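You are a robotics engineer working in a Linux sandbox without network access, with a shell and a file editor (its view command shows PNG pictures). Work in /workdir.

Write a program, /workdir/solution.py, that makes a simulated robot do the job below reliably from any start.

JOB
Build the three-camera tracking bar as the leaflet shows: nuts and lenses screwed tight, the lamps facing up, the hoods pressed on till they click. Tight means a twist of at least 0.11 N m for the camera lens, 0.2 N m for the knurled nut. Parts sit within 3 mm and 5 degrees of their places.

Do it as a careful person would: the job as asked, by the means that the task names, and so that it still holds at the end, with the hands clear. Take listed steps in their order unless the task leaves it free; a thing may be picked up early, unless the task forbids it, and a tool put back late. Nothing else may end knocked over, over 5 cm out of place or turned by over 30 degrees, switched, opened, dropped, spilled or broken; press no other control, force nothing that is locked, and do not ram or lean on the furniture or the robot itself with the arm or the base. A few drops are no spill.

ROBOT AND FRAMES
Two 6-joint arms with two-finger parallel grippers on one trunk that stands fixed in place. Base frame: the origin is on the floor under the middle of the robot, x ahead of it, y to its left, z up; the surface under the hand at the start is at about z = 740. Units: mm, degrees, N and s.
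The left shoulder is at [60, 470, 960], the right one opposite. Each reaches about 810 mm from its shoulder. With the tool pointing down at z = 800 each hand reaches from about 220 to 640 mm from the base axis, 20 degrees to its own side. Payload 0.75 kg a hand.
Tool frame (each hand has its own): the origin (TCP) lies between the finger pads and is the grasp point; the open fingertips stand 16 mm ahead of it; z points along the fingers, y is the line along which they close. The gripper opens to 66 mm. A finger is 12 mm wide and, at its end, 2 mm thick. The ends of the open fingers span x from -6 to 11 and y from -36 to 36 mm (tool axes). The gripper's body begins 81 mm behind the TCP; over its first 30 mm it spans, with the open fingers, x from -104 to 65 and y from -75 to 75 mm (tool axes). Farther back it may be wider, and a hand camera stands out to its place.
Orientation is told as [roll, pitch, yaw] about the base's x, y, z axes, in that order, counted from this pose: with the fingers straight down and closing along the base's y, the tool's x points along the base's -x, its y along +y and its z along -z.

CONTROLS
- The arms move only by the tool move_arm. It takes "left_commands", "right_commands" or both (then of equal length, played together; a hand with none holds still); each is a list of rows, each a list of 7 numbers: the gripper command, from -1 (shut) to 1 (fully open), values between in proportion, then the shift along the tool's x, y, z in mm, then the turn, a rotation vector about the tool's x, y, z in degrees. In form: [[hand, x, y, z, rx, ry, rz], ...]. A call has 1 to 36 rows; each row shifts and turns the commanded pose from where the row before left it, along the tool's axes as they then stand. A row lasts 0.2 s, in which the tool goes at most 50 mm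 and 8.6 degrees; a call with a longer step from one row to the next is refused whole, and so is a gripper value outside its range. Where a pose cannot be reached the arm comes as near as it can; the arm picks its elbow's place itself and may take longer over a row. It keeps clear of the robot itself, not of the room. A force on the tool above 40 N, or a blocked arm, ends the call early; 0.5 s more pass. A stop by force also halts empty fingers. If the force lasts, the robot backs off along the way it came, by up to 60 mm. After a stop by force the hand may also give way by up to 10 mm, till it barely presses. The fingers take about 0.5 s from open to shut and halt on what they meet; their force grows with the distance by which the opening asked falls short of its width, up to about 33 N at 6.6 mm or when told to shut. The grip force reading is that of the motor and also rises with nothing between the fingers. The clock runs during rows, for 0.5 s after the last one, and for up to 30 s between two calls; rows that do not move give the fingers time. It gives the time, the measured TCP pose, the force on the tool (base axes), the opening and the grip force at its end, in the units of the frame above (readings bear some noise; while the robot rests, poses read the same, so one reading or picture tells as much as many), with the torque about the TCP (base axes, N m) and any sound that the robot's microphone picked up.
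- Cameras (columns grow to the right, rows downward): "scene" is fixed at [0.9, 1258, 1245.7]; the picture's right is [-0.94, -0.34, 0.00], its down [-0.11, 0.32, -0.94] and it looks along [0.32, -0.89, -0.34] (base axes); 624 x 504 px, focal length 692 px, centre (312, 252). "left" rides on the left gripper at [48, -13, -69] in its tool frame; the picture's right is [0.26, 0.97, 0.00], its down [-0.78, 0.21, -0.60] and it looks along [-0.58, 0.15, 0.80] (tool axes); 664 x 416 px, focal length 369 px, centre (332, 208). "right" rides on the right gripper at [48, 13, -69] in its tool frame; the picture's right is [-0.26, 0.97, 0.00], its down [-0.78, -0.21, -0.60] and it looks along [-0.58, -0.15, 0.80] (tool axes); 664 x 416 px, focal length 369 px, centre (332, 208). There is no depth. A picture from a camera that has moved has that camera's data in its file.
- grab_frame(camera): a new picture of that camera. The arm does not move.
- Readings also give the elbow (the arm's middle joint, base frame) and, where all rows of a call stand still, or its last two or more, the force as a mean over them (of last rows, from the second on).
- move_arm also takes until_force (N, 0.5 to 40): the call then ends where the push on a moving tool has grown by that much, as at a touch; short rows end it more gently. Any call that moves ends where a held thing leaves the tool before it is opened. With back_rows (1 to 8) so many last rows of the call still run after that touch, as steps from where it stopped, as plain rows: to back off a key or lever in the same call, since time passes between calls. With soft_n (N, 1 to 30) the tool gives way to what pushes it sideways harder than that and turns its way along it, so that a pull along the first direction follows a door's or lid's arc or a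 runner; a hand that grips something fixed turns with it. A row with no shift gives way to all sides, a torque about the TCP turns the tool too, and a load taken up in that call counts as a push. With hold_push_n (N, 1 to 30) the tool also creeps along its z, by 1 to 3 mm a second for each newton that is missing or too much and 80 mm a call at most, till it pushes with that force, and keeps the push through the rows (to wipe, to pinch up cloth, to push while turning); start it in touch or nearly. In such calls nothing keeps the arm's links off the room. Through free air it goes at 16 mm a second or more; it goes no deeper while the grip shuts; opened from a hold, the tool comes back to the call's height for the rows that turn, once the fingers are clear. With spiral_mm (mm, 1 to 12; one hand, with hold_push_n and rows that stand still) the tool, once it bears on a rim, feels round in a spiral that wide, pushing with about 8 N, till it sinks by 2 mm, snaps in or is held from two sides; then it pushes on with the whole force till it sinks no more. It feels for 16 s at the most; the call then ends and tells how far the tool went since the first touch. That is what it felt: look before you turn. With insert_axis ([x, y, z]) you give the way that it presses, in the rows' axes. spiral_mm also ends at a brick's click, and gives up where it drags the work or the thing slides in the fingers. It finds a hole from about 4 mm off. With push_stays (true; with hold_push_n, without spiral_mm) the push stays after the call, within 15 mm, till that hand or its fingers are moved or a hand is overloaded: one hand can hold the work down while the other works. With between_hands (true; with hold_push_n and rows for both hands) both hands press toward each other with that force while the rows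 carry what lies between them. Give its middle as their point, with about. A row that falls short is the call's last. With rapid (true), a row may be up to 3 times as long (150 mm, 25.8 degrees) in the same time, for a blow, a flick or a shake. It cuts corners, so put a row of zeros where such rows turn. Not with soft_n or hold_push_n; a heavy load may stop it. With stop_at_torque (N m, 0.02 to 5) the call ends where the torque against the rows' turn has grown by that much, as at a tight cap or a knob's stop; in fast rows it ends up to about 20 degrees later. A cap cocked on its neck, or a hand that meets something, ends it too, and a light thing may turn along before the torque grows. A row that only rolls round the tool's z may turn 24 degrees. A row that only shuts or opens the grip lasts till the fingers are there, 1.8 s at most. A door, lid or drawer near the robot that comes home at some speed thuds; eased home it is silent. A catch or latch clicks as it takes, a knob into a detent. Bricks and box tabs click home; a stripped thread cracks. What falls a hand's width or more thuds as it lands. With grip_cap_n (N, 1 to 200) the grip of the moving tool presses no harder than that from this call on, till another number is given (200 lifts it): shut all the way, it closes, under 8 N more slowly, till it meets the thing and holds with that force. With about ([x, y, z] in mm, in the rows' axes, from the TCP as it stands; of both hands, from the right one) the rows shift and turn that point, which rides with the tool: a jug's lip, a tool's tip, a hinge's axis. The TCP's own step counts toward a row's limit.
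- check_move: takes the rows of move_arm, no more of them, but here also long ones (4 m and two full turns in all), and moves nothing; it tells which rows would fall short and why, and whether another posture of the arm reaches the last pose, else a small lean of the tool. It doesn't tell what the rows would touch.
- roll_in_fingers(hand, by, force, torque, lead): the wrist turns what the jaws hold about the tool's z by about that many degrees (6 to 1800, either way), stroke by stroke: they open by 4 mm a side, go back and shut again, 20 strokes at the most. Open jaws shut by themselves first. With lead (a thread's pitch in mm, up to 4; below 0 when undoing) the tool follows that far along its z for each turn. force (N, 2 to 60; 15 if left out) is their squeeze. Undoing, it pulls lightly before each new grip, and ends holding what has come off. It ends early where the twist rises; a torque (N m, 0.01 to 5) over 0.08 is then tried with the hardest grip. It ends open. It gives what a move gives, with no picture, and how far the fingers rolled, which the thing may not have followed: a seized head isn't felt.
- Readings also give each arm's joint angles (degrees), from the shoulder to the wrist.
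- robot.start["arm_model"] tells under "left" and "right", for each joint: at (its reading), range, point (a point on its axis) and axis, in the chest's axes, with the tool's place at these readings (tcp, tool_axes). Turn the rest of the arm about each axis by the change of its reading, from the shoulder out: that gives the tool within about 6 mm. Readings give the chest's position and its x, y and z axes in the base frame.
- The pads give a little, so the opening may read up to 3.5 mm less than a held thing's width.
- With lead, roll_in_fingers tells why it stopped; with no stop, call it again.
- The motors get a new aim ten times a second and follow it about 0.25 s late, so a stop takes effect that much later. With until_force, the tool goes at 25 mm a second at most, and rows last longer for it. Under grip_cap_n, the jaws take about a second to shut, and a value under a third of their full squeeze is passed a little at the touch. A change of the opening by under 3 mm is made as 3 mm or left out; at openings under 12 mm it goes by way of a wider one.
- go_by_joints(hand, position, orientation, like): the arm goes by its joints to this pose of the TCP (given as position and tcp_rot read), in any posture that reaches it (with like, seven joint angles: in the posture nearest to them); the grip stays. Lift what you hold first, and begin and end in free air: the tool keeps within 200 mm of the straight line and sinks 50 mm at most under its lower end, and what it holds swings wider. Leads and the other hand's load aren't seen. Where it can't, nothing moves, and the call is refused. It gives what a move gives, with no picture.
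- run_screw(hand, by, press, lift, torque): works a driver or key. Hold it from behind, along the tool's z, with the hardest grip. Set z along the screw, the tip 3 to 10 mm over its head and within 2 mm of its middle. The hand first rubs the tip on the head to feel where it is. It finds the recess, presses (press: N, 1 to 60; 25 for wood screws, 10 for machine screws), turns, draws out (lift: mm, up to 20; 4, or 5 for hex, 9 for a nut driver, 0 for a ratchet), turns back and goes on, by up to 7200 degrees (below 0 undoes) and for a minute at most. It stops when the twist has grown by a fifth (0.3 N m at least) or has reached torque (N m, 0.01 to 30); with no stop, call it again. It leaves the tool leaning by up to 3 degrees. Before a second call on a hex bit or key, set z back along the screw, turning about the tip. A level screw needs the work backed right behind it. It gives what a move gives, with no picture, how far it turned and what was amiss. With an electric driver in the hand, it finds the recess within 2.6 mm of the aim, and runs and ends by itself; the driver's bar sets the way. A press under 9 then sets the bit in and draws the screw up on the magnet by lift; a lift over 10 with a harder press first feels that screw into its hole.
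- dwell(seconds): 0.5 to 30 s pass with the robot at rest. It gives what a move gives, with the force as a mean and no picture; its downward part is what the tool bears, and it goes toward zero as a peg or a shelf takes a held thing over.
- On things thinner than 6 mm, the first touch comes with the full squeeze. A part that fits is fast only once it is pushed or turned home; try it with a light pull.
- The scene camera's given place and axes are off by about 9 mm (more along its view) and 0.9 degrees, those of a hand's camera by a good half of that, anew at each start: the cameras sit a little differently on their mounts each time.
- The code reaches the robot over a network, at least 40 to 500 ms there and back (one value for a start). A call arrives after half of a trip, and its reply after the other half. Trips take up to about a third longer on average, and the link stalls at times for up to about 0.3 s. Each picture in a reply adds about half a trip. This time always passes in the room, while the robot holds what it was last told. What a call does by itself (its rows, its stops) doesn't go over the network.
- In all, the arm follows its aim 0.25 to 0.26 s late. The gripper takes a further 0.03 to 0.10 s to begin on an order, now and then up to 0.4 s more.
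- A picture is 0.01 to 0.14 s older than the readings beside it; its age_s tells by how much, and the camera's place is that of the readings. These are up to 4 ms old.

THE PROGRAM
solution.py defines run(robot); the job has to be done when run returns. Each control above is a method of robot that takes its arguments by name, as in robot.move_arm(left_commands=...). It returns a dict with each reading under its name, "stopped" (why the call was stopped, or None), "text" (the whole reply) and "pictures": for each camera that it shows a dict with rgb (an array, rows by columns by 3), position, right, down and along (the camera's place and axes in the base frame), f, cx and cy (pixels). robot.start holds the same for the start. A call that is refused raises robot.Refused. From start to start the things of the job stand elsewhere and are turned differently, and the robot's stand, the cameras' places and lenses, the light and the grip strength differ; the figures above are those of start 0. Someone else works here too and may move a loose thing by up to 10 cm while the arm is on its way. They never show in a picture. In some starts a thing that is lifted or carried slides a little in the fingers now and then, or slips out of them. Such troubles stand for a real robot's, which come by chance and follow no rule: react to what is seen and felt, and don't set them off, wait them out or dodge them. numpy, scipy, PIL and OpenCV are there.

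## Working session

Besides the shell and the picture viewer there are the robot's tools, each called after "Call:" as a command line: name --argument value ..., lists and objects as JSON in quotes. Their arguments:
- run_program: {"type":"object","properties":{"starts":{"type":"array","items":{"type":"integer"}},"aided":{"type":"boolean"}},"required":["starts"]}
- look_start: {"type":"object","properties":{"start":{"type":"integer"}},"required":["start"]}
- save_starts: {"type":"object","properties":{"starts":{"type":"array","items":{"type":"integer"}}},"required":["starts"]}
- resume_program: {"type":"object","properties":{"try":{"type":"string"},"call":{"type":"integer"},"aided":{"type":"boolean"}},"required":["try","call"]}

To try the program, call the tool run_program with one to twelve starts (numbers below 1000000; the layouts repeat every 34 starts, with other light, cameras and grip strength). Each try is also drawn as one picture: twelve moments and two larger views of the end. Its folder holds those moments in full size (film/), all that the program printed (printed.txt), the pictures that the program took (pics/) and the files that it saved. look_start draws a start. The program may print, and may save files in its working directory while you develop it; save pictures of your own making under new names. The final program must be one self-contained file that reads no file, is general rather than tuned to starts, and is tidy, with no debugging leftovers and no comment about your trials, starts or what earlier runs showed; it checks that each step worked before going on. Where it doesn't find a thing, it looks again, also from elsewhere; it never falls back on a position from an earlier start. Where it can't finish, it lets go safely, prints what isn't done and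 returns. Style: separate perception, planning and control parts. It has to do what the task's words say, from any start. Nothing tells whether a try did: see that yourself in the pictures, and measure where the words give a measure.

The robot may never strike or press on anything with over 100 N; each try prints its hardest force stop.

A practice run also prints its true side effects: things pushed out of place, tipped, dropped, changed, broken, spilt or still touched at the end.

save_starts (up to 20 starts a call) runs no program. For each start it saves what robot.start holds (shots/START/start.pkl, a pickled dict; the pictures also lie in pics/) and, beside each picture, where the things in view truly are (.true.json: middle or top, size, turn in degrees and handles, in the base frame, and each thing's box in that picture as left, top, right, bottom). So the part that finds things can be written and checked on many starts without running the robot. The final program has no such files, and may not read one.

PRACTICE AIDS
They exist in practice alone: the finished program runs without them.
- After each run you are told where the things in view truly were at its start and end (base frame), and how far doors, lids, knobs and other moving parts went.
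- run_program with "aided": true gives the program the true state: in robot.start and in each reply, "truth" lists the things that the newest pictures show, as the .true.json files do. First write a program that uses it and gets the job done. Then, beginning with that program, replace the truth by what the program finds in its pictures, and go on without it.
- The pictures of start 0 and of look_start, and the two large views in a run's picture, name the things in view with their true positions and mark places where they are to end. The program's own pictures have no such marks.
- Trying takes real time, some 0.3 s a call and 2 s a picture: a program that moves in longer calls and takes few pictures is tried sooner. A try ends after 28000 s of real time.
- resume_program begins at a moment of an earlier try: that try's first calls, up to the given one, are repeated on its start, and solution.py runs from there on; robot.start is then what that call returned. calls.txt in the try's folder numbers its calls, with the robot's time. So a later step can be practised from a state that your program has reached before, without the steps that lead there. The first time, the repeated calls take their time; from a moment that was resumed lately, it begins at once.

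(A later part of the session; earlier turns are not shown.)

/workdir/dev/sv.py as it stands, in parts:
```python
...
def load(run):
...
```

```bash
cd /workdir; sed -n '/FASTEN/,$p' runs/031_start0/out.txt | cut -c1-230 | head -120
```

```text
  FASTEN nut -80.0
    - gone ring(stale) s0.00 [ 590.3 -130.2  743.7] y11.4 t0.1 |T [590.0, -131.0, 745.0] y26.0 t0
    + new ring s0.00 [ 589.6 -129.2  744.9] y0.2 t0.0 |T [590.0, -131.0, 745.0] y26.0 t0
    look 208 l chassis s1.00 [423.6 110.1 746.6] y89.5 t1.2 |T [424.0, 108.0, 770.0] y-91.0 t0 ; nut s0.90 [422.3  29.7 800.5] y29.6 t0.0 |T [422.0, 28.0, 799.0] y-132.0 t0
         rel [-80.1  -0.2  53.8] tilt 1.2 yaw 0.00 T [-80.    1.3] 51.0
    look 211 l 
      settle 3 calls [-0.4 -0.1 -2.2]
      press 3 [-77.7   0.9  64.6] -> [-77.6   0.9  64.5] F [ 7.4 -9.2 10.1]
      stroke -160 stop False twist 0.11 [-77.8   1.7  62.6] F [ 1.2 -1.6  7.6] 25.8
      settle 1 calls [ 0.1 -0.5 -2.3]
      press 3 [-80.7   0.   64.7] -> [-80.7  -0.1  64.5] F [ 3.4 -3.7  9.2]
      stroke -160 stop False twist 0.16 [-79.1  -1.6  61.3] F [-1.7  3.5  1.5] 25.5
      settle 3 calls [ 1.1 -1.6  1.1]
      press 3 [-81.5  -0.8  68.8] -> [-81.5  -0.9  68.7] F [ 8.5 -8.5  5. ]
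      stroke -159 stop False twist 0.14 [-80.1  -3.4  67. ] F [-5.8  6.1  0.1] 25.2
    look 237 l 
      settle 3 calls [ 1.  -1.4  2.4]
      press 3 [-82.7  -0.3  69.1] -> [-82.7  -0.3  69. ] F [ 1.8 -2.3  5.6]
      stroke -160 stop False twist 0.14 [-80.1  -1.8  66.7] F [-1.1  2.3  2.6] 25.5
      settle 3 calls [-0.1  0.   1.7]
      press 3 [-81.6  -0.1  69. ] -> [-81.6  -0.2  68.9] F [-5.2  6.   4.4]
      stroke -160 stop False twist 0.13 [-79.8  -1.7  67.2] F [-3.8  5.6  3.8] 25.8
      settle 3 calls [-0.3 -0.7  1.9]
      press 3 [-81.6   0.1  67.2] -> [-81.6   0.1  67.2] F [ 4.1 -4.6  6.9]
      stroke -159 stop False twist 0.15 [-80.   -1.5  65. ] F [ 4.3 -4.8  1.7] 25.5
    look 265 l 
      settle 3 calls [-0.3 -0.3  0.4]
      press 3 [-81.3  -0.3  67.3] -> [-81.3  -0.4  67.2] F [ 4.3 -5.5  8.3]
      !! 271 [] stopped in row 21 (left hand): the torque grew by the amount asked; the commanded pose is now the measured one
      stroke -150 stop True twist -0.23 [-80.4  -5.3  64.8] F [ 1.4 -0.8 -1. ] 24.3
    look 275 l 
      settle 3 calls [-0.6 -0.3  0.4]
      press 4 [-83.6  -0.5  72.3] -> [-83.6  -0.7  72.2] F [ 2.4 -3.   5.2]
      !! 293 [] stopped in row 2 (left hand): the held thing left the tool; the commanded pose is now the measured one
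      tighten False [0.05, 0.13, 0.07, 0.1, 0.08, 0.1, 0.09, 0.12] net [0.27, 0.18, 0.25, -0.09, 0.02, -0.01, -0.01, -0.01]
      press 3 [-90.8   2.4  74.1] -> [-91.    2.3  71.6] F [ 5.8 -8.9  6.6]
      stroke -160 stop False twist 0.12 [-92.5  10.3  64.7] F [-0.9 -2.2  2.9] 0.0
      settle 3 calls [ 1.1 -0.6 -0. ]
      press 3 [-80.   -2.8  68.5] -> [-75.8   0.4  61.6] F [-0.3 -0.2  2.8]
      stroke -160 stop False twist 0.07 [-72.5   0.2  58. ] F [-8.4 11.3  0.4] 0.0
    - gone nut(stale) s0.93 [424.9  26.3 792.7] y32.0 t0.1 |T [388.0, 47.0, 792.0] y-165.0 t0
    look 312 l 
  SETBACK <run_path>.Setback: the nut is not seen on the bar
== call 312 t 612 real 883 step nut x2 missing ['nut']
    - gone hood(stale) s0.00 [327.5 -49.6 757.1] y3.8 t0.4 |T [315.0, -48.0, 758.0] y58.0 t0
    - gone ring(stale) s0.00 [ 422.1 -181.6  743.3] y-10.1 t0.0 |T [421.0, -179.0, 745.0] y-154.0 t0
    - gone ring(stale) s0.00 [ 281.9 -208.   744.7] y-1.3 t0.0 |T [282.0, -210.0, 745.0] y139.0 t0
    + new hood s0.00 [315.3 -47.5 757.4] y-6.3 t0.1 |T [315.0, -48.0, 758.0] y58.0 t0
    + new ring s0.00 [ 281.4 -211.2  744.8] y-0.6 t0.0 |T [282.0, -210.0, 745.0] y139.0 t0
    + new ring s0.00 [ 421.3 -178.9  744.8] y2.4 t0.0 |T [421.0, -179.0, 745.0] y-154.0 t0
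    + new nut s0.00 [386.4  51.4 797.6] y83.1 t0.1 |T [388.0, 47.0, 792.0] y-165.0 t0
    look 314 l 
== call 314 t 622 real 897 step nut x2 missing []
  FASTEN nut -80.0
    look 316 l chassis s0.93 [398.1 129.  746.8] y83.3 t0.7 |T [398.0, 127.0, 770.0] y-97.0 t0 ; nut s0.92 [387.4  49.4 795.2] y89.3 t0.0 |T [388.0, 47.0, 792.0] y-165.0 t0
         rel [-80.2   0.7  48.2] tilt 0.7 yaw -0.00 T [-80.6   0.5] 44.0
    look 319 l 
      settle 3 calls [1.3 0.2 0. ]
      press 3 [-82.2  -0.9  67.8] -> [-82.2  -0.9  67.8] F [-5.5  8.5  5.8]
      !! 325 [] stopped in row 4 (left hand): the torque grew by the amount asked; the commanded pose is now the measured one
      stroke 120 stop True twist -0.12 [-91.5   3.8  67.7] F [-3.6  3.7  0.3] 19.2
    look 329 l 
      settle 3 calls [ 0.   1.7 -2.1]
      press 4 [-82.1  -1.   66.2] -> [-82.1  -1.   66.1] F [ 2.9 -4.9  9.8]
      tighten True [0.05, 0.06, 0.07, 0.09, 0.07, 0.11, 0.05, 0.12] net [0.3, 0.17, 0.45, 0.31, 0.32, 0.3, 0.32, 0.54]
    look 355 l chassis s0.85 [399.  125.5 748.1] y83.3 t0.2 |T [398.0, 127.0, 770.0] y-97.0 t0 ; nut s0.88 [390.5  45.8 791.7] y89.4 t0.1 |T [389.0, 47.0, 792.0] y-176.0 t0
         rel [-80.2  -1.   43. ] tilt 0.2 yaw 0.00 T [-80.5  -0.5] 44.0
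== call 355 t 680 real 989 step nut x1 missing []
  MOVE left nut [299.   29.5 747.2] lean 0 twist 0 yaw -67 -> ('slot', 80.0) [408.2 205.  799.5] yaw -0
    look 357 l nut s0.84 [300.4  30.8 745.5] y7.3 t0.1 |T [299.0, 31.0, 748.0] y46.0 t0
      settle 4 calls [ 0.7  1.4 -0.6]
    taken open 25.5 off [-0.6  3.2  0.2] F [-3.7  9.   6.2]
    look 366 l chassis s0.83 [397.8 127.1 746.8] y83.2 t0.3 |T [398.0, 127.0, 770.0] y-97.0 t0 ; nut s0.97 [405.1 205.  830.8] y74.9 t1.5 |T [405.0, 205.0, 831.0] y113.0 t2
         rel [78.   1.5 83.5] tilt 1.7 yaw -0.00 T [78.3  2.2] 83.0 held [ 3.5  0.1 16.9] open 25.5
      settle 3 calls [ 0.2 -0.2 -1.1]
    look 370 l chassis s0.91 [397.3 124.9 747.5] y83.0 t0.5 |T [398.0, 127.0, 770.0] y-97.0 t0 ; nut s0.98 [407.3 206.6 813.2] y74.7 t0.7 |T [407.0, 207.0, 814.0] y113.0 t2
         rel [82.6 -0.4 64.8] tilt 0.5 yaw 0.00 T [80.5  0.8] 65.0 held [ 3.4  0.  16.9] open 25.5
      settle 5 calls [ 1.1 -0.6  0.2]
    look 376 l chassis s0.84 [397.9 127.5 747. ] y83.2 t0.5 |T [398.0, 127.0, 770.0] y-97.0 t0 ; nut s0.96 [407.6 203.3 816. ] y74.8 t0.6 |T [407.0, 203.0, 816.0] y113.0 t2
         rel [76.4 -1.3 68.5] tilt 0.1 yaw 0.00 T [76.5  0.1] 68.0 held [ 3.3  0.  16.9] open 25.5
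      settle 3 calls [ 0.4 -0.4 -0.1]
    look 380 l chassis s0.89 [397.8 125.6 747.1] y83.1 t0.5 |T [398.0, 127.0, 770.0] y-97.0 t0 ; nut s0.96 [407.1 206.6 814.8] y75.1 t0.3 |T [407.0, 207.0, 815.0] y113.0 t1
         rel [81.8  0.1 66.8] tilt 0.4 yaw -0.00 T [80.5  0.6] 67.0 held [ 3.4 -0.  16.8] open 25.5
      settle 3 calls [-0.8  0.2  0.9]
      sink True [80.   0.8 67.9] [80.   0.5 65.9] [79.8 -1.8 65.2] [81.8  2.9 59.5] [80.7  0.2 56.5] F [-3.3  2.7  2.1]
      sink True [80.7  0.2 56.5] [80.9 -0.1 52. ] F [-1.9  2.3  1.5]
      press 4 [80.9 -0.1 52. ] -> [80.8 -0.6 51.1] F [ 2.4 -1.9  7. ]
    look 390 l chassis s0.87 [398.4 127.4 746.8] y83.3 t0.6 |T [398.0, 127.0, 770.0] y-97.0 t0 ; nut s0.90 [407.5 205.7 799.5] y74.8 t1.2 |T [407.0, 206.0, 799.0] y113.0 t0
         rel [79.  -0.3 52. ] tilt 1.7 yaw 0.00 T [79.5  0.2] 51.0 held [ 3.8 -0.  16.6] open 25.5
    look 394 l chassis s0.80 [397.8 127.3 746.8] y83.4 t0.1 |T [398.0, 127.0, 770.0] y-97.0 t0 ; nut s0.93 [406.8 205.5 800.5] y74.8 t0.0 |T [407.0, 206.0, 799.0] y112.0 t0
         rel [78.8 -0.  53.2] tilt 0.1 yaw 0.00 T [79.5  0.2] 51.0
== call 394 t 745 real 1070 step nut x1 missing []
  FASTEN nut 80.0
    look 396 l chassis s0.87 [398.  128.1 747. ] y83.4 t0.2 |T [398.0, 127.0, 770.0] y-97.0 t0 ; nut s0.91 [407.1 207.  800. ] y74.8 t0.0 |T [407.0, 206.0, 799.0] y112.0 t0
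         rel [79.4 -0.1 52.6] tilt 0.2 yaw 0.00 T [79.5  0.2] 51.0
    look 399 l 
      settle 3 calls [ 0.3  0.1 -1.2]
      press 3 [74.5 -1.5 65.7] -> [74.6 -1.6 65.7] F [-4.7  3.4  6.1]
      stroke -160 stop False twist 0.09 [77.1 -1.5 63.1] F [-2.1  2.   3.3] 25.5
      settle 3 calls [ 0.2 -1.7  1.4]
      press 3 [75.3 -0.  68.4] -> [75.4 -0.1 68.4] F [ 2.  -0.3  5. ]
      stroke -160 stop False twist 0.17 [76.8 -0.7 67.1] F [-0.4  0.4  2.3] 26.1
      settle 3 calls [-0.2  0.2  0.8]
      press 3 [74.7 -0.4 68.3] -> [74.7 -0.5 68.2] F [-4.3  4.4  6. ]
      stroke -160 stop False twist 0.10 [76.7 -0.6 65.4] F [-4.   3.5  2.6] 25.5
    look 427 l 
      settle 3 calls [-0.9  1.1  0.8]
      press 3 [78.1  0.5 68.1] -> [78.2  0.5 68. ] F [ 2.6 -1.   5.5]
      stroke -159 stop False twist 0.12 [79.   0.3 66.5] F [ 3.1 -1.7  1.8] 26.1
      settle 1 calls [-0.6  0.2 -0.6]
      press 3 [76.5 -0.5 66.3] -> [76.5 -0.5 66.2] F [-2.3  1.6  6.3]
      stroke -160 stop False twist 0.04 [78.5 -1.7 63.9] F [-0.3  2.   1.2] 25.5
      settle 3 calls [-0.5  0.7 -1.4]
      press 3 [76.7 -1.5 66. ] -> [76.7 -1.6 66. ] F [ 1.4 -1.   6.8]
      stroke -160 stop False twist 0.18 [79.  -2.3 64.3] F [ 2.3 -1.7  4. ] 25.5
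    look 453 l 
      settle 2 calls [-0.4  0.1 -1.3]
      press 3 [76.5 -1.3 65.9] -> [76.3 -1.6 65.7] F [-5.2  3.8  4.5]
      !! 458 [] stopped in row 19 (left hand): the torque grew by the amount asked; the commanded pose is now the measured one
      stroke -128 stop True twist -0.15 [82.  -4.9 64.2] F [ 1.7 -0.4  0. ] 24.6
```

```bash
cd /workdir && sed -n '/FASTEN/,$p' runs/031_start12/out.txt | cut -c1-200 | head -48;  sed -n '/FASTEN/,$p' runs/031_start22/out.txt | cut -c1-200 | head -40
```

```text
  FASTEN nut -80.0
    look 243 r chassis s0.95 [439.8 -44.9 747.5] y90.6 t0.1 |T [437.0, -42.0, 770.0] y-89.0 t0 ; nut s0.97 [ 440.2 -126.1  800.2] y-45.4 t0.0 |T [438.0, -122.0, 799.0] y-48.0 t0
         rel [-81.3   0.4  52.1] tilt 0.1 yaw 0.00 T [-80.   -0.2] 51.0
    look 246 r 
      settle 3 calls [ 0.2  0.2 -2. ]
      press 3 [-80.3  -0.4  64.9] -> [-80.3  -0.5  64.8] F [2.4 2.  8.4]
      stroke -161 stop False twist -0.07 [-80.3  -0.6  64.7] F [1.2 1.2 8.1] 25.4
      settle 3 calls [ 0.7  0.4 -2.1]
      press 3 [-80.4  -0.3  64.8] -> [-80.5  -0.2  64.9] F [5.5 4.9 5.3]
      stroke -175 stop False twist -0.12 [-80.4  -0.2  64.9] F [ 0.  -0.7  4.4] 25.4
      settle 3 calls [-3.1  0.9 -2.7]
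      press 3 [-80.4   0.6  66.3] -> [-80.5   0.4  66.1] F [2.7 3.5 9.8]
      stroke -175 stop False twist -0.09 [-80.5   0.4  66. ] F [4.4 3.9 9.7] 25.7
    look 274 r 
      settle 3 calls [-1.7 -2.3 -4.8]
      press 3 [-82.2   1.7  64.1] -> [-82.2   1.5  63.8] F [0.9 1.8 9.1]
      stroke -175 stop False twist 0.02 [-82.2   1.4  63.8] F [0.3 1.5 7.7] 24.4
      settle 3 calls [-0.   0.7 -3.3]
      press 3 [-80.3  -0.9  64.2] -> [-80.3  -1.   63.6] F [-2.  -1.9  9.2]
      stroke -175 stop False twist -0.00 [-80.2  -1.1  63.6] F [-5.  -4.4  9.4] 24.4
      settle 3 calls [-3.  -0.8 -5.1]
      press 3 [-81.3   0.6  63.2] -> [-81.3   0.5  62.9] F [6.  5.9 9.5]
      stroke -175 stop False twist -0.07 [-81.3   0.5  62.9] F [5.  5.1 8.5] 23.8
    look 302 r 
      settle 3 calls [-1.8 -1.  -4. ]
      press 3 [-80.3  -0.1  65.6] -> [-80.3  -0.1  65.3] F [-1.8 -0.8  6. ]
      stroke -175 stop False twist 0.03 [-80.4  -0.1  65.3] F [-1.3 -1.3  6. ] 25.4
      settle 3 calls [-0.4 -1.5 -2.6]
      press 3 [-80.   -1.1  64.7] -> [-80.1  -1.2  64.2] F [5.3 4.8 9.6]
      stroke -175 stop False twist 0.06 [-80.1  -1.2  64.2] F [4.6 4.1 8.7] 25.4
      settle 3 calls [-2.7 -0.9 -3.7]
      press 3 [-81.7   0.9  65. ] -> [-81.9   1.2  63.4] F [-0.3  0.7  6.3]
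      stroke -175 stop False twist -0.09 [-81.6   1.6  63.2] F [-1.3 -2.1  5.8] 24.1
    look 330 r 
      settle 3 calls [-0.2 -0.8 -1.4]
      press 4 [-79.6  -0.6  67.9] -> [-80.1  -0.6  68. ] F [-2.2 -2.2  0.3]
      tighten False [-0.12, 0.14, 0.11, 0.1, 0.13, 0.11, 0.08, 0.04] net [0.09, -0.09, -0.01, 0.01, -0.05, -0.05, -0.03, 0.07]
      press 3 [-80.6  -0.8  67.9] -> [-78.9  -0.8  68.4] F [-0.3 -0.3  0.3]
      stroke -163 stop False twist 0.09 [-79.4  -1.2  69. ] F [-0.8 -1.  -0.2] 24.8
      settle 3 calls [ 1.  -1.7  4.3]
      press 4 [-81.1   2.8  70.6] -> [-80.8   2.5  70.6] F [0.5 0.5 1.5]
      tighten False [0.01, 0.03, 0.05, 0.07, 0.06, 0.1, 0.03, 0.03] net [0.06, 0.02, 0.05, -0.02, 0.07, 0.04, 0.08, 0.07]
      press 3 [-81.2   2.5  70.6] -> [-79.5   0.9  70.8] F [-1.9 -4.1  0. ]
      stroke -164 stop False twist 0.06 [-80.1   0.7  71. ] F [ 1.1 -2.3 -0.3] 25.7
      settle 3 calls [ 1. -1.  3.]
      press 4 [-78.8  -0.   70.4] -> [-78.6   0.1  70.4] F [-0.6 -1.3  1.7]
      tighten False [-0.04, 0.07, 0.07, 0.04, 0.04, 0.08, 0.06, 0.05] net [0.06, 0.03, 0.02, 0.06, 0.08, 0.03, 0.1, 0.07]
      press 3 [-80.6  -1.4  70.6] -> [-78.7  -0.1  70.6] F [-1.8 -2.6  0.6]
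  FASTEN nut 80.0
    look 206 l chassis s0.99 [428.7 -54.3 747.4] y89.8 t0.2 |T [430.0, -50.0, 770.0] y-90.0 t0 ; nut s0.96 [428.   25.1 800.4] y60.1 t0.0 |T [430.0, 30.0, 799.0] y109.0 t0
         rel [79.4  1.1 52.5] tilt 0.2 yaw -0.00 T [80.   0.3] 51.0
    look 209 l 
      settle 2 calls [-0.3  0.3 -1.2]
      press 3 [78.4 -2.5 67.7] -> [78.5 -2.5 67.8] F [-6.3  8.3  7.7]
      stroke -160 stop False twist 0.15 [79.  -3.  64.3] F [-5.   6.8  5.4] 24.8
      settle 3 calls [-0.6  0.7 -3.3]
      press 3 [80.  -1.5 63.3] -> [80.1 -1.5 63.3] F [-2.1  2.2  6.8]
      !! 223 [] stopped in row 4 (left hand): the torque grew by the amount asked; the commanded pose is now the measured one
      stroke 112 stop True twist -0.10 [79.8 -2.4 63.4] F [-7.7  9.1  0.2] 23.8
    look 227 l 
      settle 3 calls [-0.9 -0.3  0.3]
      press 4 [77.2 -2.6 69.3] -> [77.3 -2.6 69.3] F [0.3 0.  7.9]
      tighten False [0.07, 0.09, 0.09, 0.06, 0.15, 0.08, 0.1, 0.07] net [0.03, 0.02, 0.06, 0.06, -0.08, 0.06, 0.01, 0.04]
      press 3 [77.1 -1.6 68.9] -> [77.1 -1.6 68.9] F [-1.9  1.8  6.9]
      stroke -160 stop False twist 0.14 [78.6 -3.9 67.3] F [ 2.3 -0.9  4.5] 25.4
    look 255 l 
      settle 3 calls [-1.2 -0.7 -1.4]
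      press 3 [78.2 -1.2 66.5] -> [78.2 -1.2 66.4] F [ 2.9 -2.6  7.5]
      stroke -160 stop False twist 0.10 [79.9 -2.9 61.8] F [-3.2  5.9  0.5] 25.4
      settle 3 calls [-0.8 -1.8  2.7]
      press 3 [77.4 -1.8 69.1] -> [77.3 -1.8 69.1] F [ 2.9 -3.4  8. ]
      stroke -160 stop False twist 0.14 [78.1 -4.6 67.1] F [-1.6  3.3  3.3] 25.0
      settle 2 calls [-0.1  0.6 -0. ]
      press 3 [80.5 -0.5 67.4] -> [80.5 -0.5 67.5] F [-6.5 10.   4.8]
      stroke -160 stop False twist 0.14 [80.6 -0.8 66.3] F [ 1.  -2.1  3.2] 25.4
    look 282 l 
      settle 3 calls [-0.4 -0.7 -1.2]
      press 3 [82.4 -0.5 66.1] -> [82.5 -0.4 66.2] F [ 6.3 -6.6  2.8]
      stroke -159 stop False twist 0.11 [82.6 -0.8 65. ] F [ 1.8 -3.   2.3] 26.1
      settle 2 calls [ 0.5 -0.1 -0.3]
      press 3 [80.8 -0.6 66.1] -> [80.8 -0.7 66.2] F [ 2.3 -0.8  4.9]
      !! 296 [] stopped in row 19 (left hand): the torque grew by the amount asked; the commanded pose is now the measured one
      stroke -109 stop True twist -0.25 [87.1 -7.1 62.7] F [-2.7  2.7  0.6] 22.7
    look 300 l 
      settle 3 calls [-1.2  0.1  3. ]
      press 4 [79.4 -1.6 73.7] -> [79.5 -1.7 73.8] F [-5.   6.4  3.6]
      !! 320 [] stopped in row 2 (left hand): the held thing left the tool; the commanded pose is now the measured one
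      tighten False [0.03, 0.05, 0.08, 0.1, 0.09, 0.11, 0.04, 0.07] net [0.04, 0.06, 0.11, 0.18, 0.23, -0.08, 0.07, 0.03]
```

```bash
cd /workdir && sed -n '/^24[2-9] /p;/^25[0-9] /p;/^26[0-9] /p' runs/031_start12/joints.txt | cut -c1-200; echo; sed -n '/^20[89] /p;/^21[0-9] /p;/^22[0-5] /p' runs/031_start0/joints.txt | cut -c1-200; python - <<'E'
import pickle
s=pickle.load(open('/workdir/shots/0/start.pkl','rb'))
for a in ('left','right'): print(s['arm_model'][a]['range'],s['arm_model'][a]['axis'])
E
```

```text
242 r fasten.travel.go                 n10 q [41.31 38.72 73.43  3.13 68.32 -0.92] lead [ 0.4   0.74  0.49 -0.13 -0.3  -0.39] p [ 440.9 -125.8  843.1] F [2.4 2.3 1. ] o 46.5
244 r advance.fasten.glide             n9 q [41.37 41.82 74.89  3.02 64.06 -1.02] lead [ 0.26  0.51  0.84 -0.02 -0.72  0.1 ] p [ 440.3 -126.1  808.3] F [-0.4 -0.6  2.1] o 46.5
245 r fasten.screw.roll_to             n8 q [  41.38   41.81   75.31    2.83   63.46 -161.73] lead [  0.25   0.51  -0.05   0.17   0.57 321.73] p [ 440.1 -126.5  806.5] F [-2.9 -2.7  1.4] o 46.5
247 r fasten.screw.settle              n8 q [  41.45   41.83   75.37    1.71   62.96 -123.38] lead [  0.18   0.49  -0.12   0.74  -0.12 -37.98] p [ 443.1 -127.7  806. ] F [-3.6 -3.5  1.6] o 46.5
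248 r fasten.screw.settle              n20 q [  41.48   41.89   75.57    2.05   62.63 -154.92] lead [ 0.15  0.44 -0.31  0.37  0.11 -0.9 ] p [ 442.1 -126.9  804.6] F [-0.8 -0.7  0.8] o 46.5
249 r fasten.screw.settle              n6 q [  41.46   41.93   75.47    2.45   62.4  -160.43] lead [ 0.17  0.39 -0.21 -0.04 -0.03 -0.06] p [ 442.3 -125.3  804.6] F [-2.1 -2.2  0.2] o 46.5
250 r fasten.screw.close               n5 q [  41.42   41.9    75.56    2.52   62.23 -160.8 ] lead [ 0.21  0.43 -0.31 -0.11  0.14  0.32] p [ 442.5 -125.3  804.5] F [-1.5 -1.1  1.7] o 25.7
251 r screw.press.ease_to              n5 q [  41.42   41.87   75.64    2.48   62.1  -161.09] lead [-0.01  1.08  0.53  0.04  0.14  0.28] p [ 442.6 -125.3  804.4] F [2.4 2.  8.4] o 25.7
252 r fasten.screw.roll_to             n2 q [  41.42   41.9    75.6     2.49   62.12 -161.4 ] lead [0.   1.05 0.56 0.04 0.12 1.4 ] p [ 442.7 -125.3  804.3] F [1.2 1.2 8.1] o 25.4
253 r fasten.screw.relax               n2 q [  41.36   41.82   75.77    2.68   61.95 -163.25] lead [ 0.05  0.08 -0.17 -0.2   0.17  1.85] p [ 442.5 -125.3  804.3] F [-0.7  0.1 -1.8] o 25.4
254 r fasten.screw.open_to             n3 q [  41.37   41.77   76.06    2.76   61.57 -163.2 ] lead [ 0.05  0.12 -0.46 -0.28  0.55  1.8 ] p [ 442.  -125.3  803.3] F [ 5.4  5.6 -0.9] o 46.5
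255 r fasten.screw.roll_to             n15 q [  41.41   41.79   76.05    2.23   61.71 -174.71] lead [  0.     0.1   -0.45   0.25   0.41 334.71] p [ 442.5 -126.5  803.2] F [ 3.   1.5 -1.8] o 46.5
256 r fasten.screw.settle              n6 q [  41.42   41.87   75.67    3.08   62.8  -150.83] lead [ -0.48   0.76  -1.03  -0.06   0.45 -24.46] p [ 439.4 -125.7  804.2] F [-4.9 -4.5  1.5] o 46.5
257 r fasten.screw.settle              n14 q [  41.38   41.86   75.6     2.56   62.12 -171.17] lead [-0.29  0.62 -0.29 -0.01  0.13 -0.18] p [ 442.8 -125.3  804.6] F [-7.2 -5.6  1.5] o 46.5
258 r fasten.screw.settle              n5 q [  41.36   41.82   75.68    2.67   61.97 -173.95] lead [-0.27  0.66 -0.37  0.06  0.34 -0.53] p [ 442.8 -125.1  804.6] F [0.4 0.9 0.9] o 46.5
259 r fasten.screw.close               n5 q [  41.29   41.82   75.72    2.91   62.05 -174.73] lead [-0.2   0.62 -0.39 -0.18 -0.05  0.68] p [ 442.3 -125.3  804.5] F [4.1 4.2 3.7] o 25.7
260 r screw.press.ease_to              n5 q [  41.29   41.74   75.85    2.9    61.9  -174.84] lead [0.   1.13 0.47 0.01 0.16 0.11] p [ 442.3 -125.4  804.6] F [5.5 4.9 5.3] o 25.7
261 r fasten.screw.roll_to             n2 q [  41.37   41.75   75.84    2.68   61.92 -174.85] lead [-0.08  1.12  0.48  0.23  0.14 14.85] p [ 442.3 -125.4  804.5] F [ 0.  -0.7  4.4] o 25.4
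262 r fasten.screw.relax               n2 q [  41.47   41.77   75.81    2.45   61.97 -174.85] lead [-0.09 -0.01  0.03  0.23 -0.04  0.  ] p [ 442.2 -125.3  804.5] F [-2.1 -1.7  2.8] o 25.7
263 r fasten.screw.open_to             n3 q [  41.49   41.88   76.      2.4    62.18 -175.19] lead [-0.12 -0.13 -0.16  0.28 -0.26  0.34] p [ 440.5 -126.7  802.6] F [ 0.9 -0.3  1.6] o 46.5
264 r fasten.screw.roll_to             n16 q [  41.72   41.98   75.97    2.09   62.44 -175.31] lead [ -0.34  -0.23  -0.13   0.59  -0.52 335.31] p [ 439.1 -126.6  801.9] F [-1.3 -1.8  2.1] o 46.5
265 r fasten.screw.settle              n6 q [  41.67   42.26   75.58    2.36   63.7  -151.85] lead [ -0.68   0.39  -0.95   0.65  -0.34 -24.35] p [ 436.7 -128.2  801.2] F [-8.1 -8.   4.5] o 46.2
266 r fasten.screw.settle              n14 q [  41.59   42.24   75.22    3.17   63.09 -172.3 ] lead [-0.61 -0.79 -0.64 -0.12  0.4  -0.38] p [ 438.7 -124.   803. ] F [-3.6 -1.4 -1.6] o 46.5
267 r fasten.screw.settle              n5 q [  41.57   42.21   75.09    3.02   63.4  -175.04] lead [-0.61 -0.75 -0.57 -0.01  0.06 -0.72] p [ 438.9 -124.6  803.9] F [-3.1 -2.3 -2.6] o 46.5
268 r fasten.screw.close               n5 q [  41.36   42.23   74.61    2.88   63.77 -175.07] lead [-0.12 -0.64  0.12  0.13 -0.34 -0.07] p [ 441.5 -125.3  805.9] F [-2.9 -1.1  0.2] o 25.7
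269 r screw.press.ease_to              n5 q [  41.34   42.21   74.7     2.87   63.62 -175.29] lead [0.02 1.07 0.51 0.01 0.15 0.22] p [ 441.7 -125.4  805.8] F [2.7 3.5 9.8] o 25.7

209 l advance.fasten.glide             n10 q [50.35 54.93 49.46  0.12 75.25 -1.92] lead [-0.08  0.73  0.87 -0.02 -0.05  0.02] p [424.7  28.4 809.3] F [ 1.5 -2.5  3.6] o 46.5
210 l fasten.screw.roll_to             n8 q [ 50.33  55.1   50.13   0.17  75.2  159.35] lead [-0.06  0.46 -0.31 -0.06  0.01  0.65] p [422.4  31.2 804.3] F [-2.1  1.3  1.1] o 46.5
212 l fasten.screw.settle              n4 q [ 50.34  55.96  47.86   0.2   76.52 159.35] lead [ 0.44  0.71 -0.57 -0.23 -0.02  0.25] p [424.8  28.  807.2] F [-10.3  13.8   0.8] o 46.5
213 l fasten.screw.settle              n4 q [ 50.46  56.55  46.89   0.36  76.2  159.34] lead [ 0.2   0.03  0.61  0.14 -0.08 -0.14] p [426.   23.7 806.2] F [ 2.7 -2.8 -0.3] o 46.5
214 l fasten.screw.settle              n4 q [ 50.5   56.55  47.01   0.07  76.83 159.35] lead [ 0.16  0.03  0.24 -0.03  0.03  0.24] p [424.7  26.2 805.6] F [1.2 0.2 0.4] o 46.5
215 l fasten.screw.close               n5 q [ 50.53  56.53  47.11  -0.05  77.36 159.41] lead [ 0.14  0.05  0.15  0.09 -0.5   0.04] p [423.4  28.  805.4] F [ 3.9 -3.6  3.4] o 25.8
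216 l screw.press.ease_to              n5 q [ 50.54  56.37  47.43  -0.11  77.06 159.43] lead [-0.01  1.25  0.3   0.06  0.29 -0.03] p [423.4  28.1 805.3] F [ 7.4 -9.2 10.1] o 25.8
217 l fasten.screw.roll_to             n21 q [  50.64   56.51   47.52   -0.17   76.93 -159.76] lead [-0.11  1.11  0.2   0.12  0.42 -0.24] p [422.6  27.9 803.4] F [ 1.2 -1.6  7.6] o 25.8
218 l fasten.screw.relax               n2 q [  50.64   56.54   47.48   -0.17   76.95 -159.76] lead [-0.01 -0.02  0.05 -0.   -0.02 -0.01] p [422.6  27.8 803.4] F [ 5.1 -6.   2.2] o 25.8
219 l fasten.screw.open_to             n3 q [  50.63   56.59   47.36   -0.14   77.1  -159.78] lead [ 0.   -0.08  0.16 -0.04 -0.17  0.01] p [422.5  27.9 803.4] F [ 0.3 -1.2  0. ] o 46.8
220 l fasten.screw.roll_to             n15 q [ 50.64  56.59  47.64  -0.33  76.65 159.88] lead [-0.01 -0.08 -0.12  0.16  0.28  0.12] p [423.1  28.1 802. ] F [ 6.2 -6.9 -1. ] o 46.8
221 l fasten.screw.settle              n5 q [ 50.62  56.6   46.93  -0.31  76.73 159.85] lead [-0.45 -1.    0.09  0.38 -0.05 -0.29] p [425.2  25.8 805.5] F [ 5.3 -6.9 -3. ] o 46.8
222 l fasten.screw.close               n5 q [ 50.6   56.57  47.     0.14  76.64 159.63] lead [-0.31 -0.59  0.03 -0.38  0.05  0.13] p [424.2  24.9 805.5] F [-2.9  2.6 -0.3] o 25.5
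223 l screw.press.ease_to              n5 q [ 50.59  56.26  47.64   0.15  75.99 159.61] lead [ 0.01  1.4  -0.02 -0.01  0.65  0.02] p [424.3  24.9 805.3] F [ 3.4 -3.7  9.2] o 25.5
224 l fasten.screw.roll_to             n21 q [  50.33   56.61   47.59    0.25   75.87 -159.77] lead [ 0.27  1.06  0.03 -0.11  0.77 -0.23] p [425.8  26.5 802.1] F [-1.7  3.5  1.5] o 25.5
225 l fasten.screw.relax               n2 q [  50.3    56.62   47.58    0.35   75.83 -159.92] lead [ 0.03 -0.01  0.01 -0.1   0.04  0.16] p [425.9  26.4 802. ] F [ 8.3 -9.4  0.6] o 25.5
[[-175.0, 175.0], [-104.0, 70.0], [0.0, 0.0], [2.0, 178.0], [-175.0, 175.0], [-105.0, 126.0], [-175.0, 175.0]] [[0.0, 0.0, -1.0], [0.5873, 0.8094, 0.0], [0.0, 0.0, 0.0], [0.5873, 0.8094, 0.0], [-0.8016, 0.5816, 0.1386], [0.5872, 0.8095, -0.0008], [0.0185, -0.0124, 0.9998]]
[[-175.0, 175.0], [-104.0, 70.0], [0.0, 0.0], [2.0, 178.0], [-175.0, 175.0], [-105.0, 126.0], [-175.0, 175.0]] [[0.0, 0.0, 1.0], [-0.8909, 0.4543, 0.0], [0.0, 0.0, 0.0], [-0.8909, 0.4543, 0.0], [0.4413, 0.8654, 0.2373], [-0.891, 0.454, 0.0013], [-0.011, -0.0188, -0.9998]]
```

```bash
cd /workdir && ls src dev tools && wc -l src/*.py
```

```text
dev:
G.pkl
G2.pkl
__pycache__
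an1.py
base.py
covered.pkl
dv.py
e.py
exp.py
geo.py
geofit.py
gf.py
hooks.py
kin.pkl
lab.py
plot.py
simplan.py
sv.py
t1.py
t2.py
t3.py
t4.py
t5.py
t6.py
t7.py
t8.py
u1.py
u2.py
u3.py
u4.py
u5.py
v1.py
v2.py
v3.py
v4.py
w1.py
x1.py
x2.py
x3.py
x4.py
x5.py
x6.py
x7.py
x8.py
x9.py
y1.py
y2.py
y3.py
y4.py
z1.py
z2.py
z3.py
z4.py
z5.py

src:
__pycache__
a_geometry.py
b_kinematics.py
c_vision.py
d_parts.py
e_finding.py
f_world.py
g_plan.py
h_arm.py
head.txt
i_skills.py
j_job.py

tools:
__pycache__
build.py
layouts.py
montage.py
   117 src/a_geometry.py
    88 src/b_kinematics.py
   345 src/c_vision.py
   165 src/d_parts.py
   153 src/e_finding.py
   189 src/f_world.py
   473 src/g_plan.py
   247 src/h_arm.py
   285 src/i_skills.py
   140 src/j_job.py
  2202 total
```

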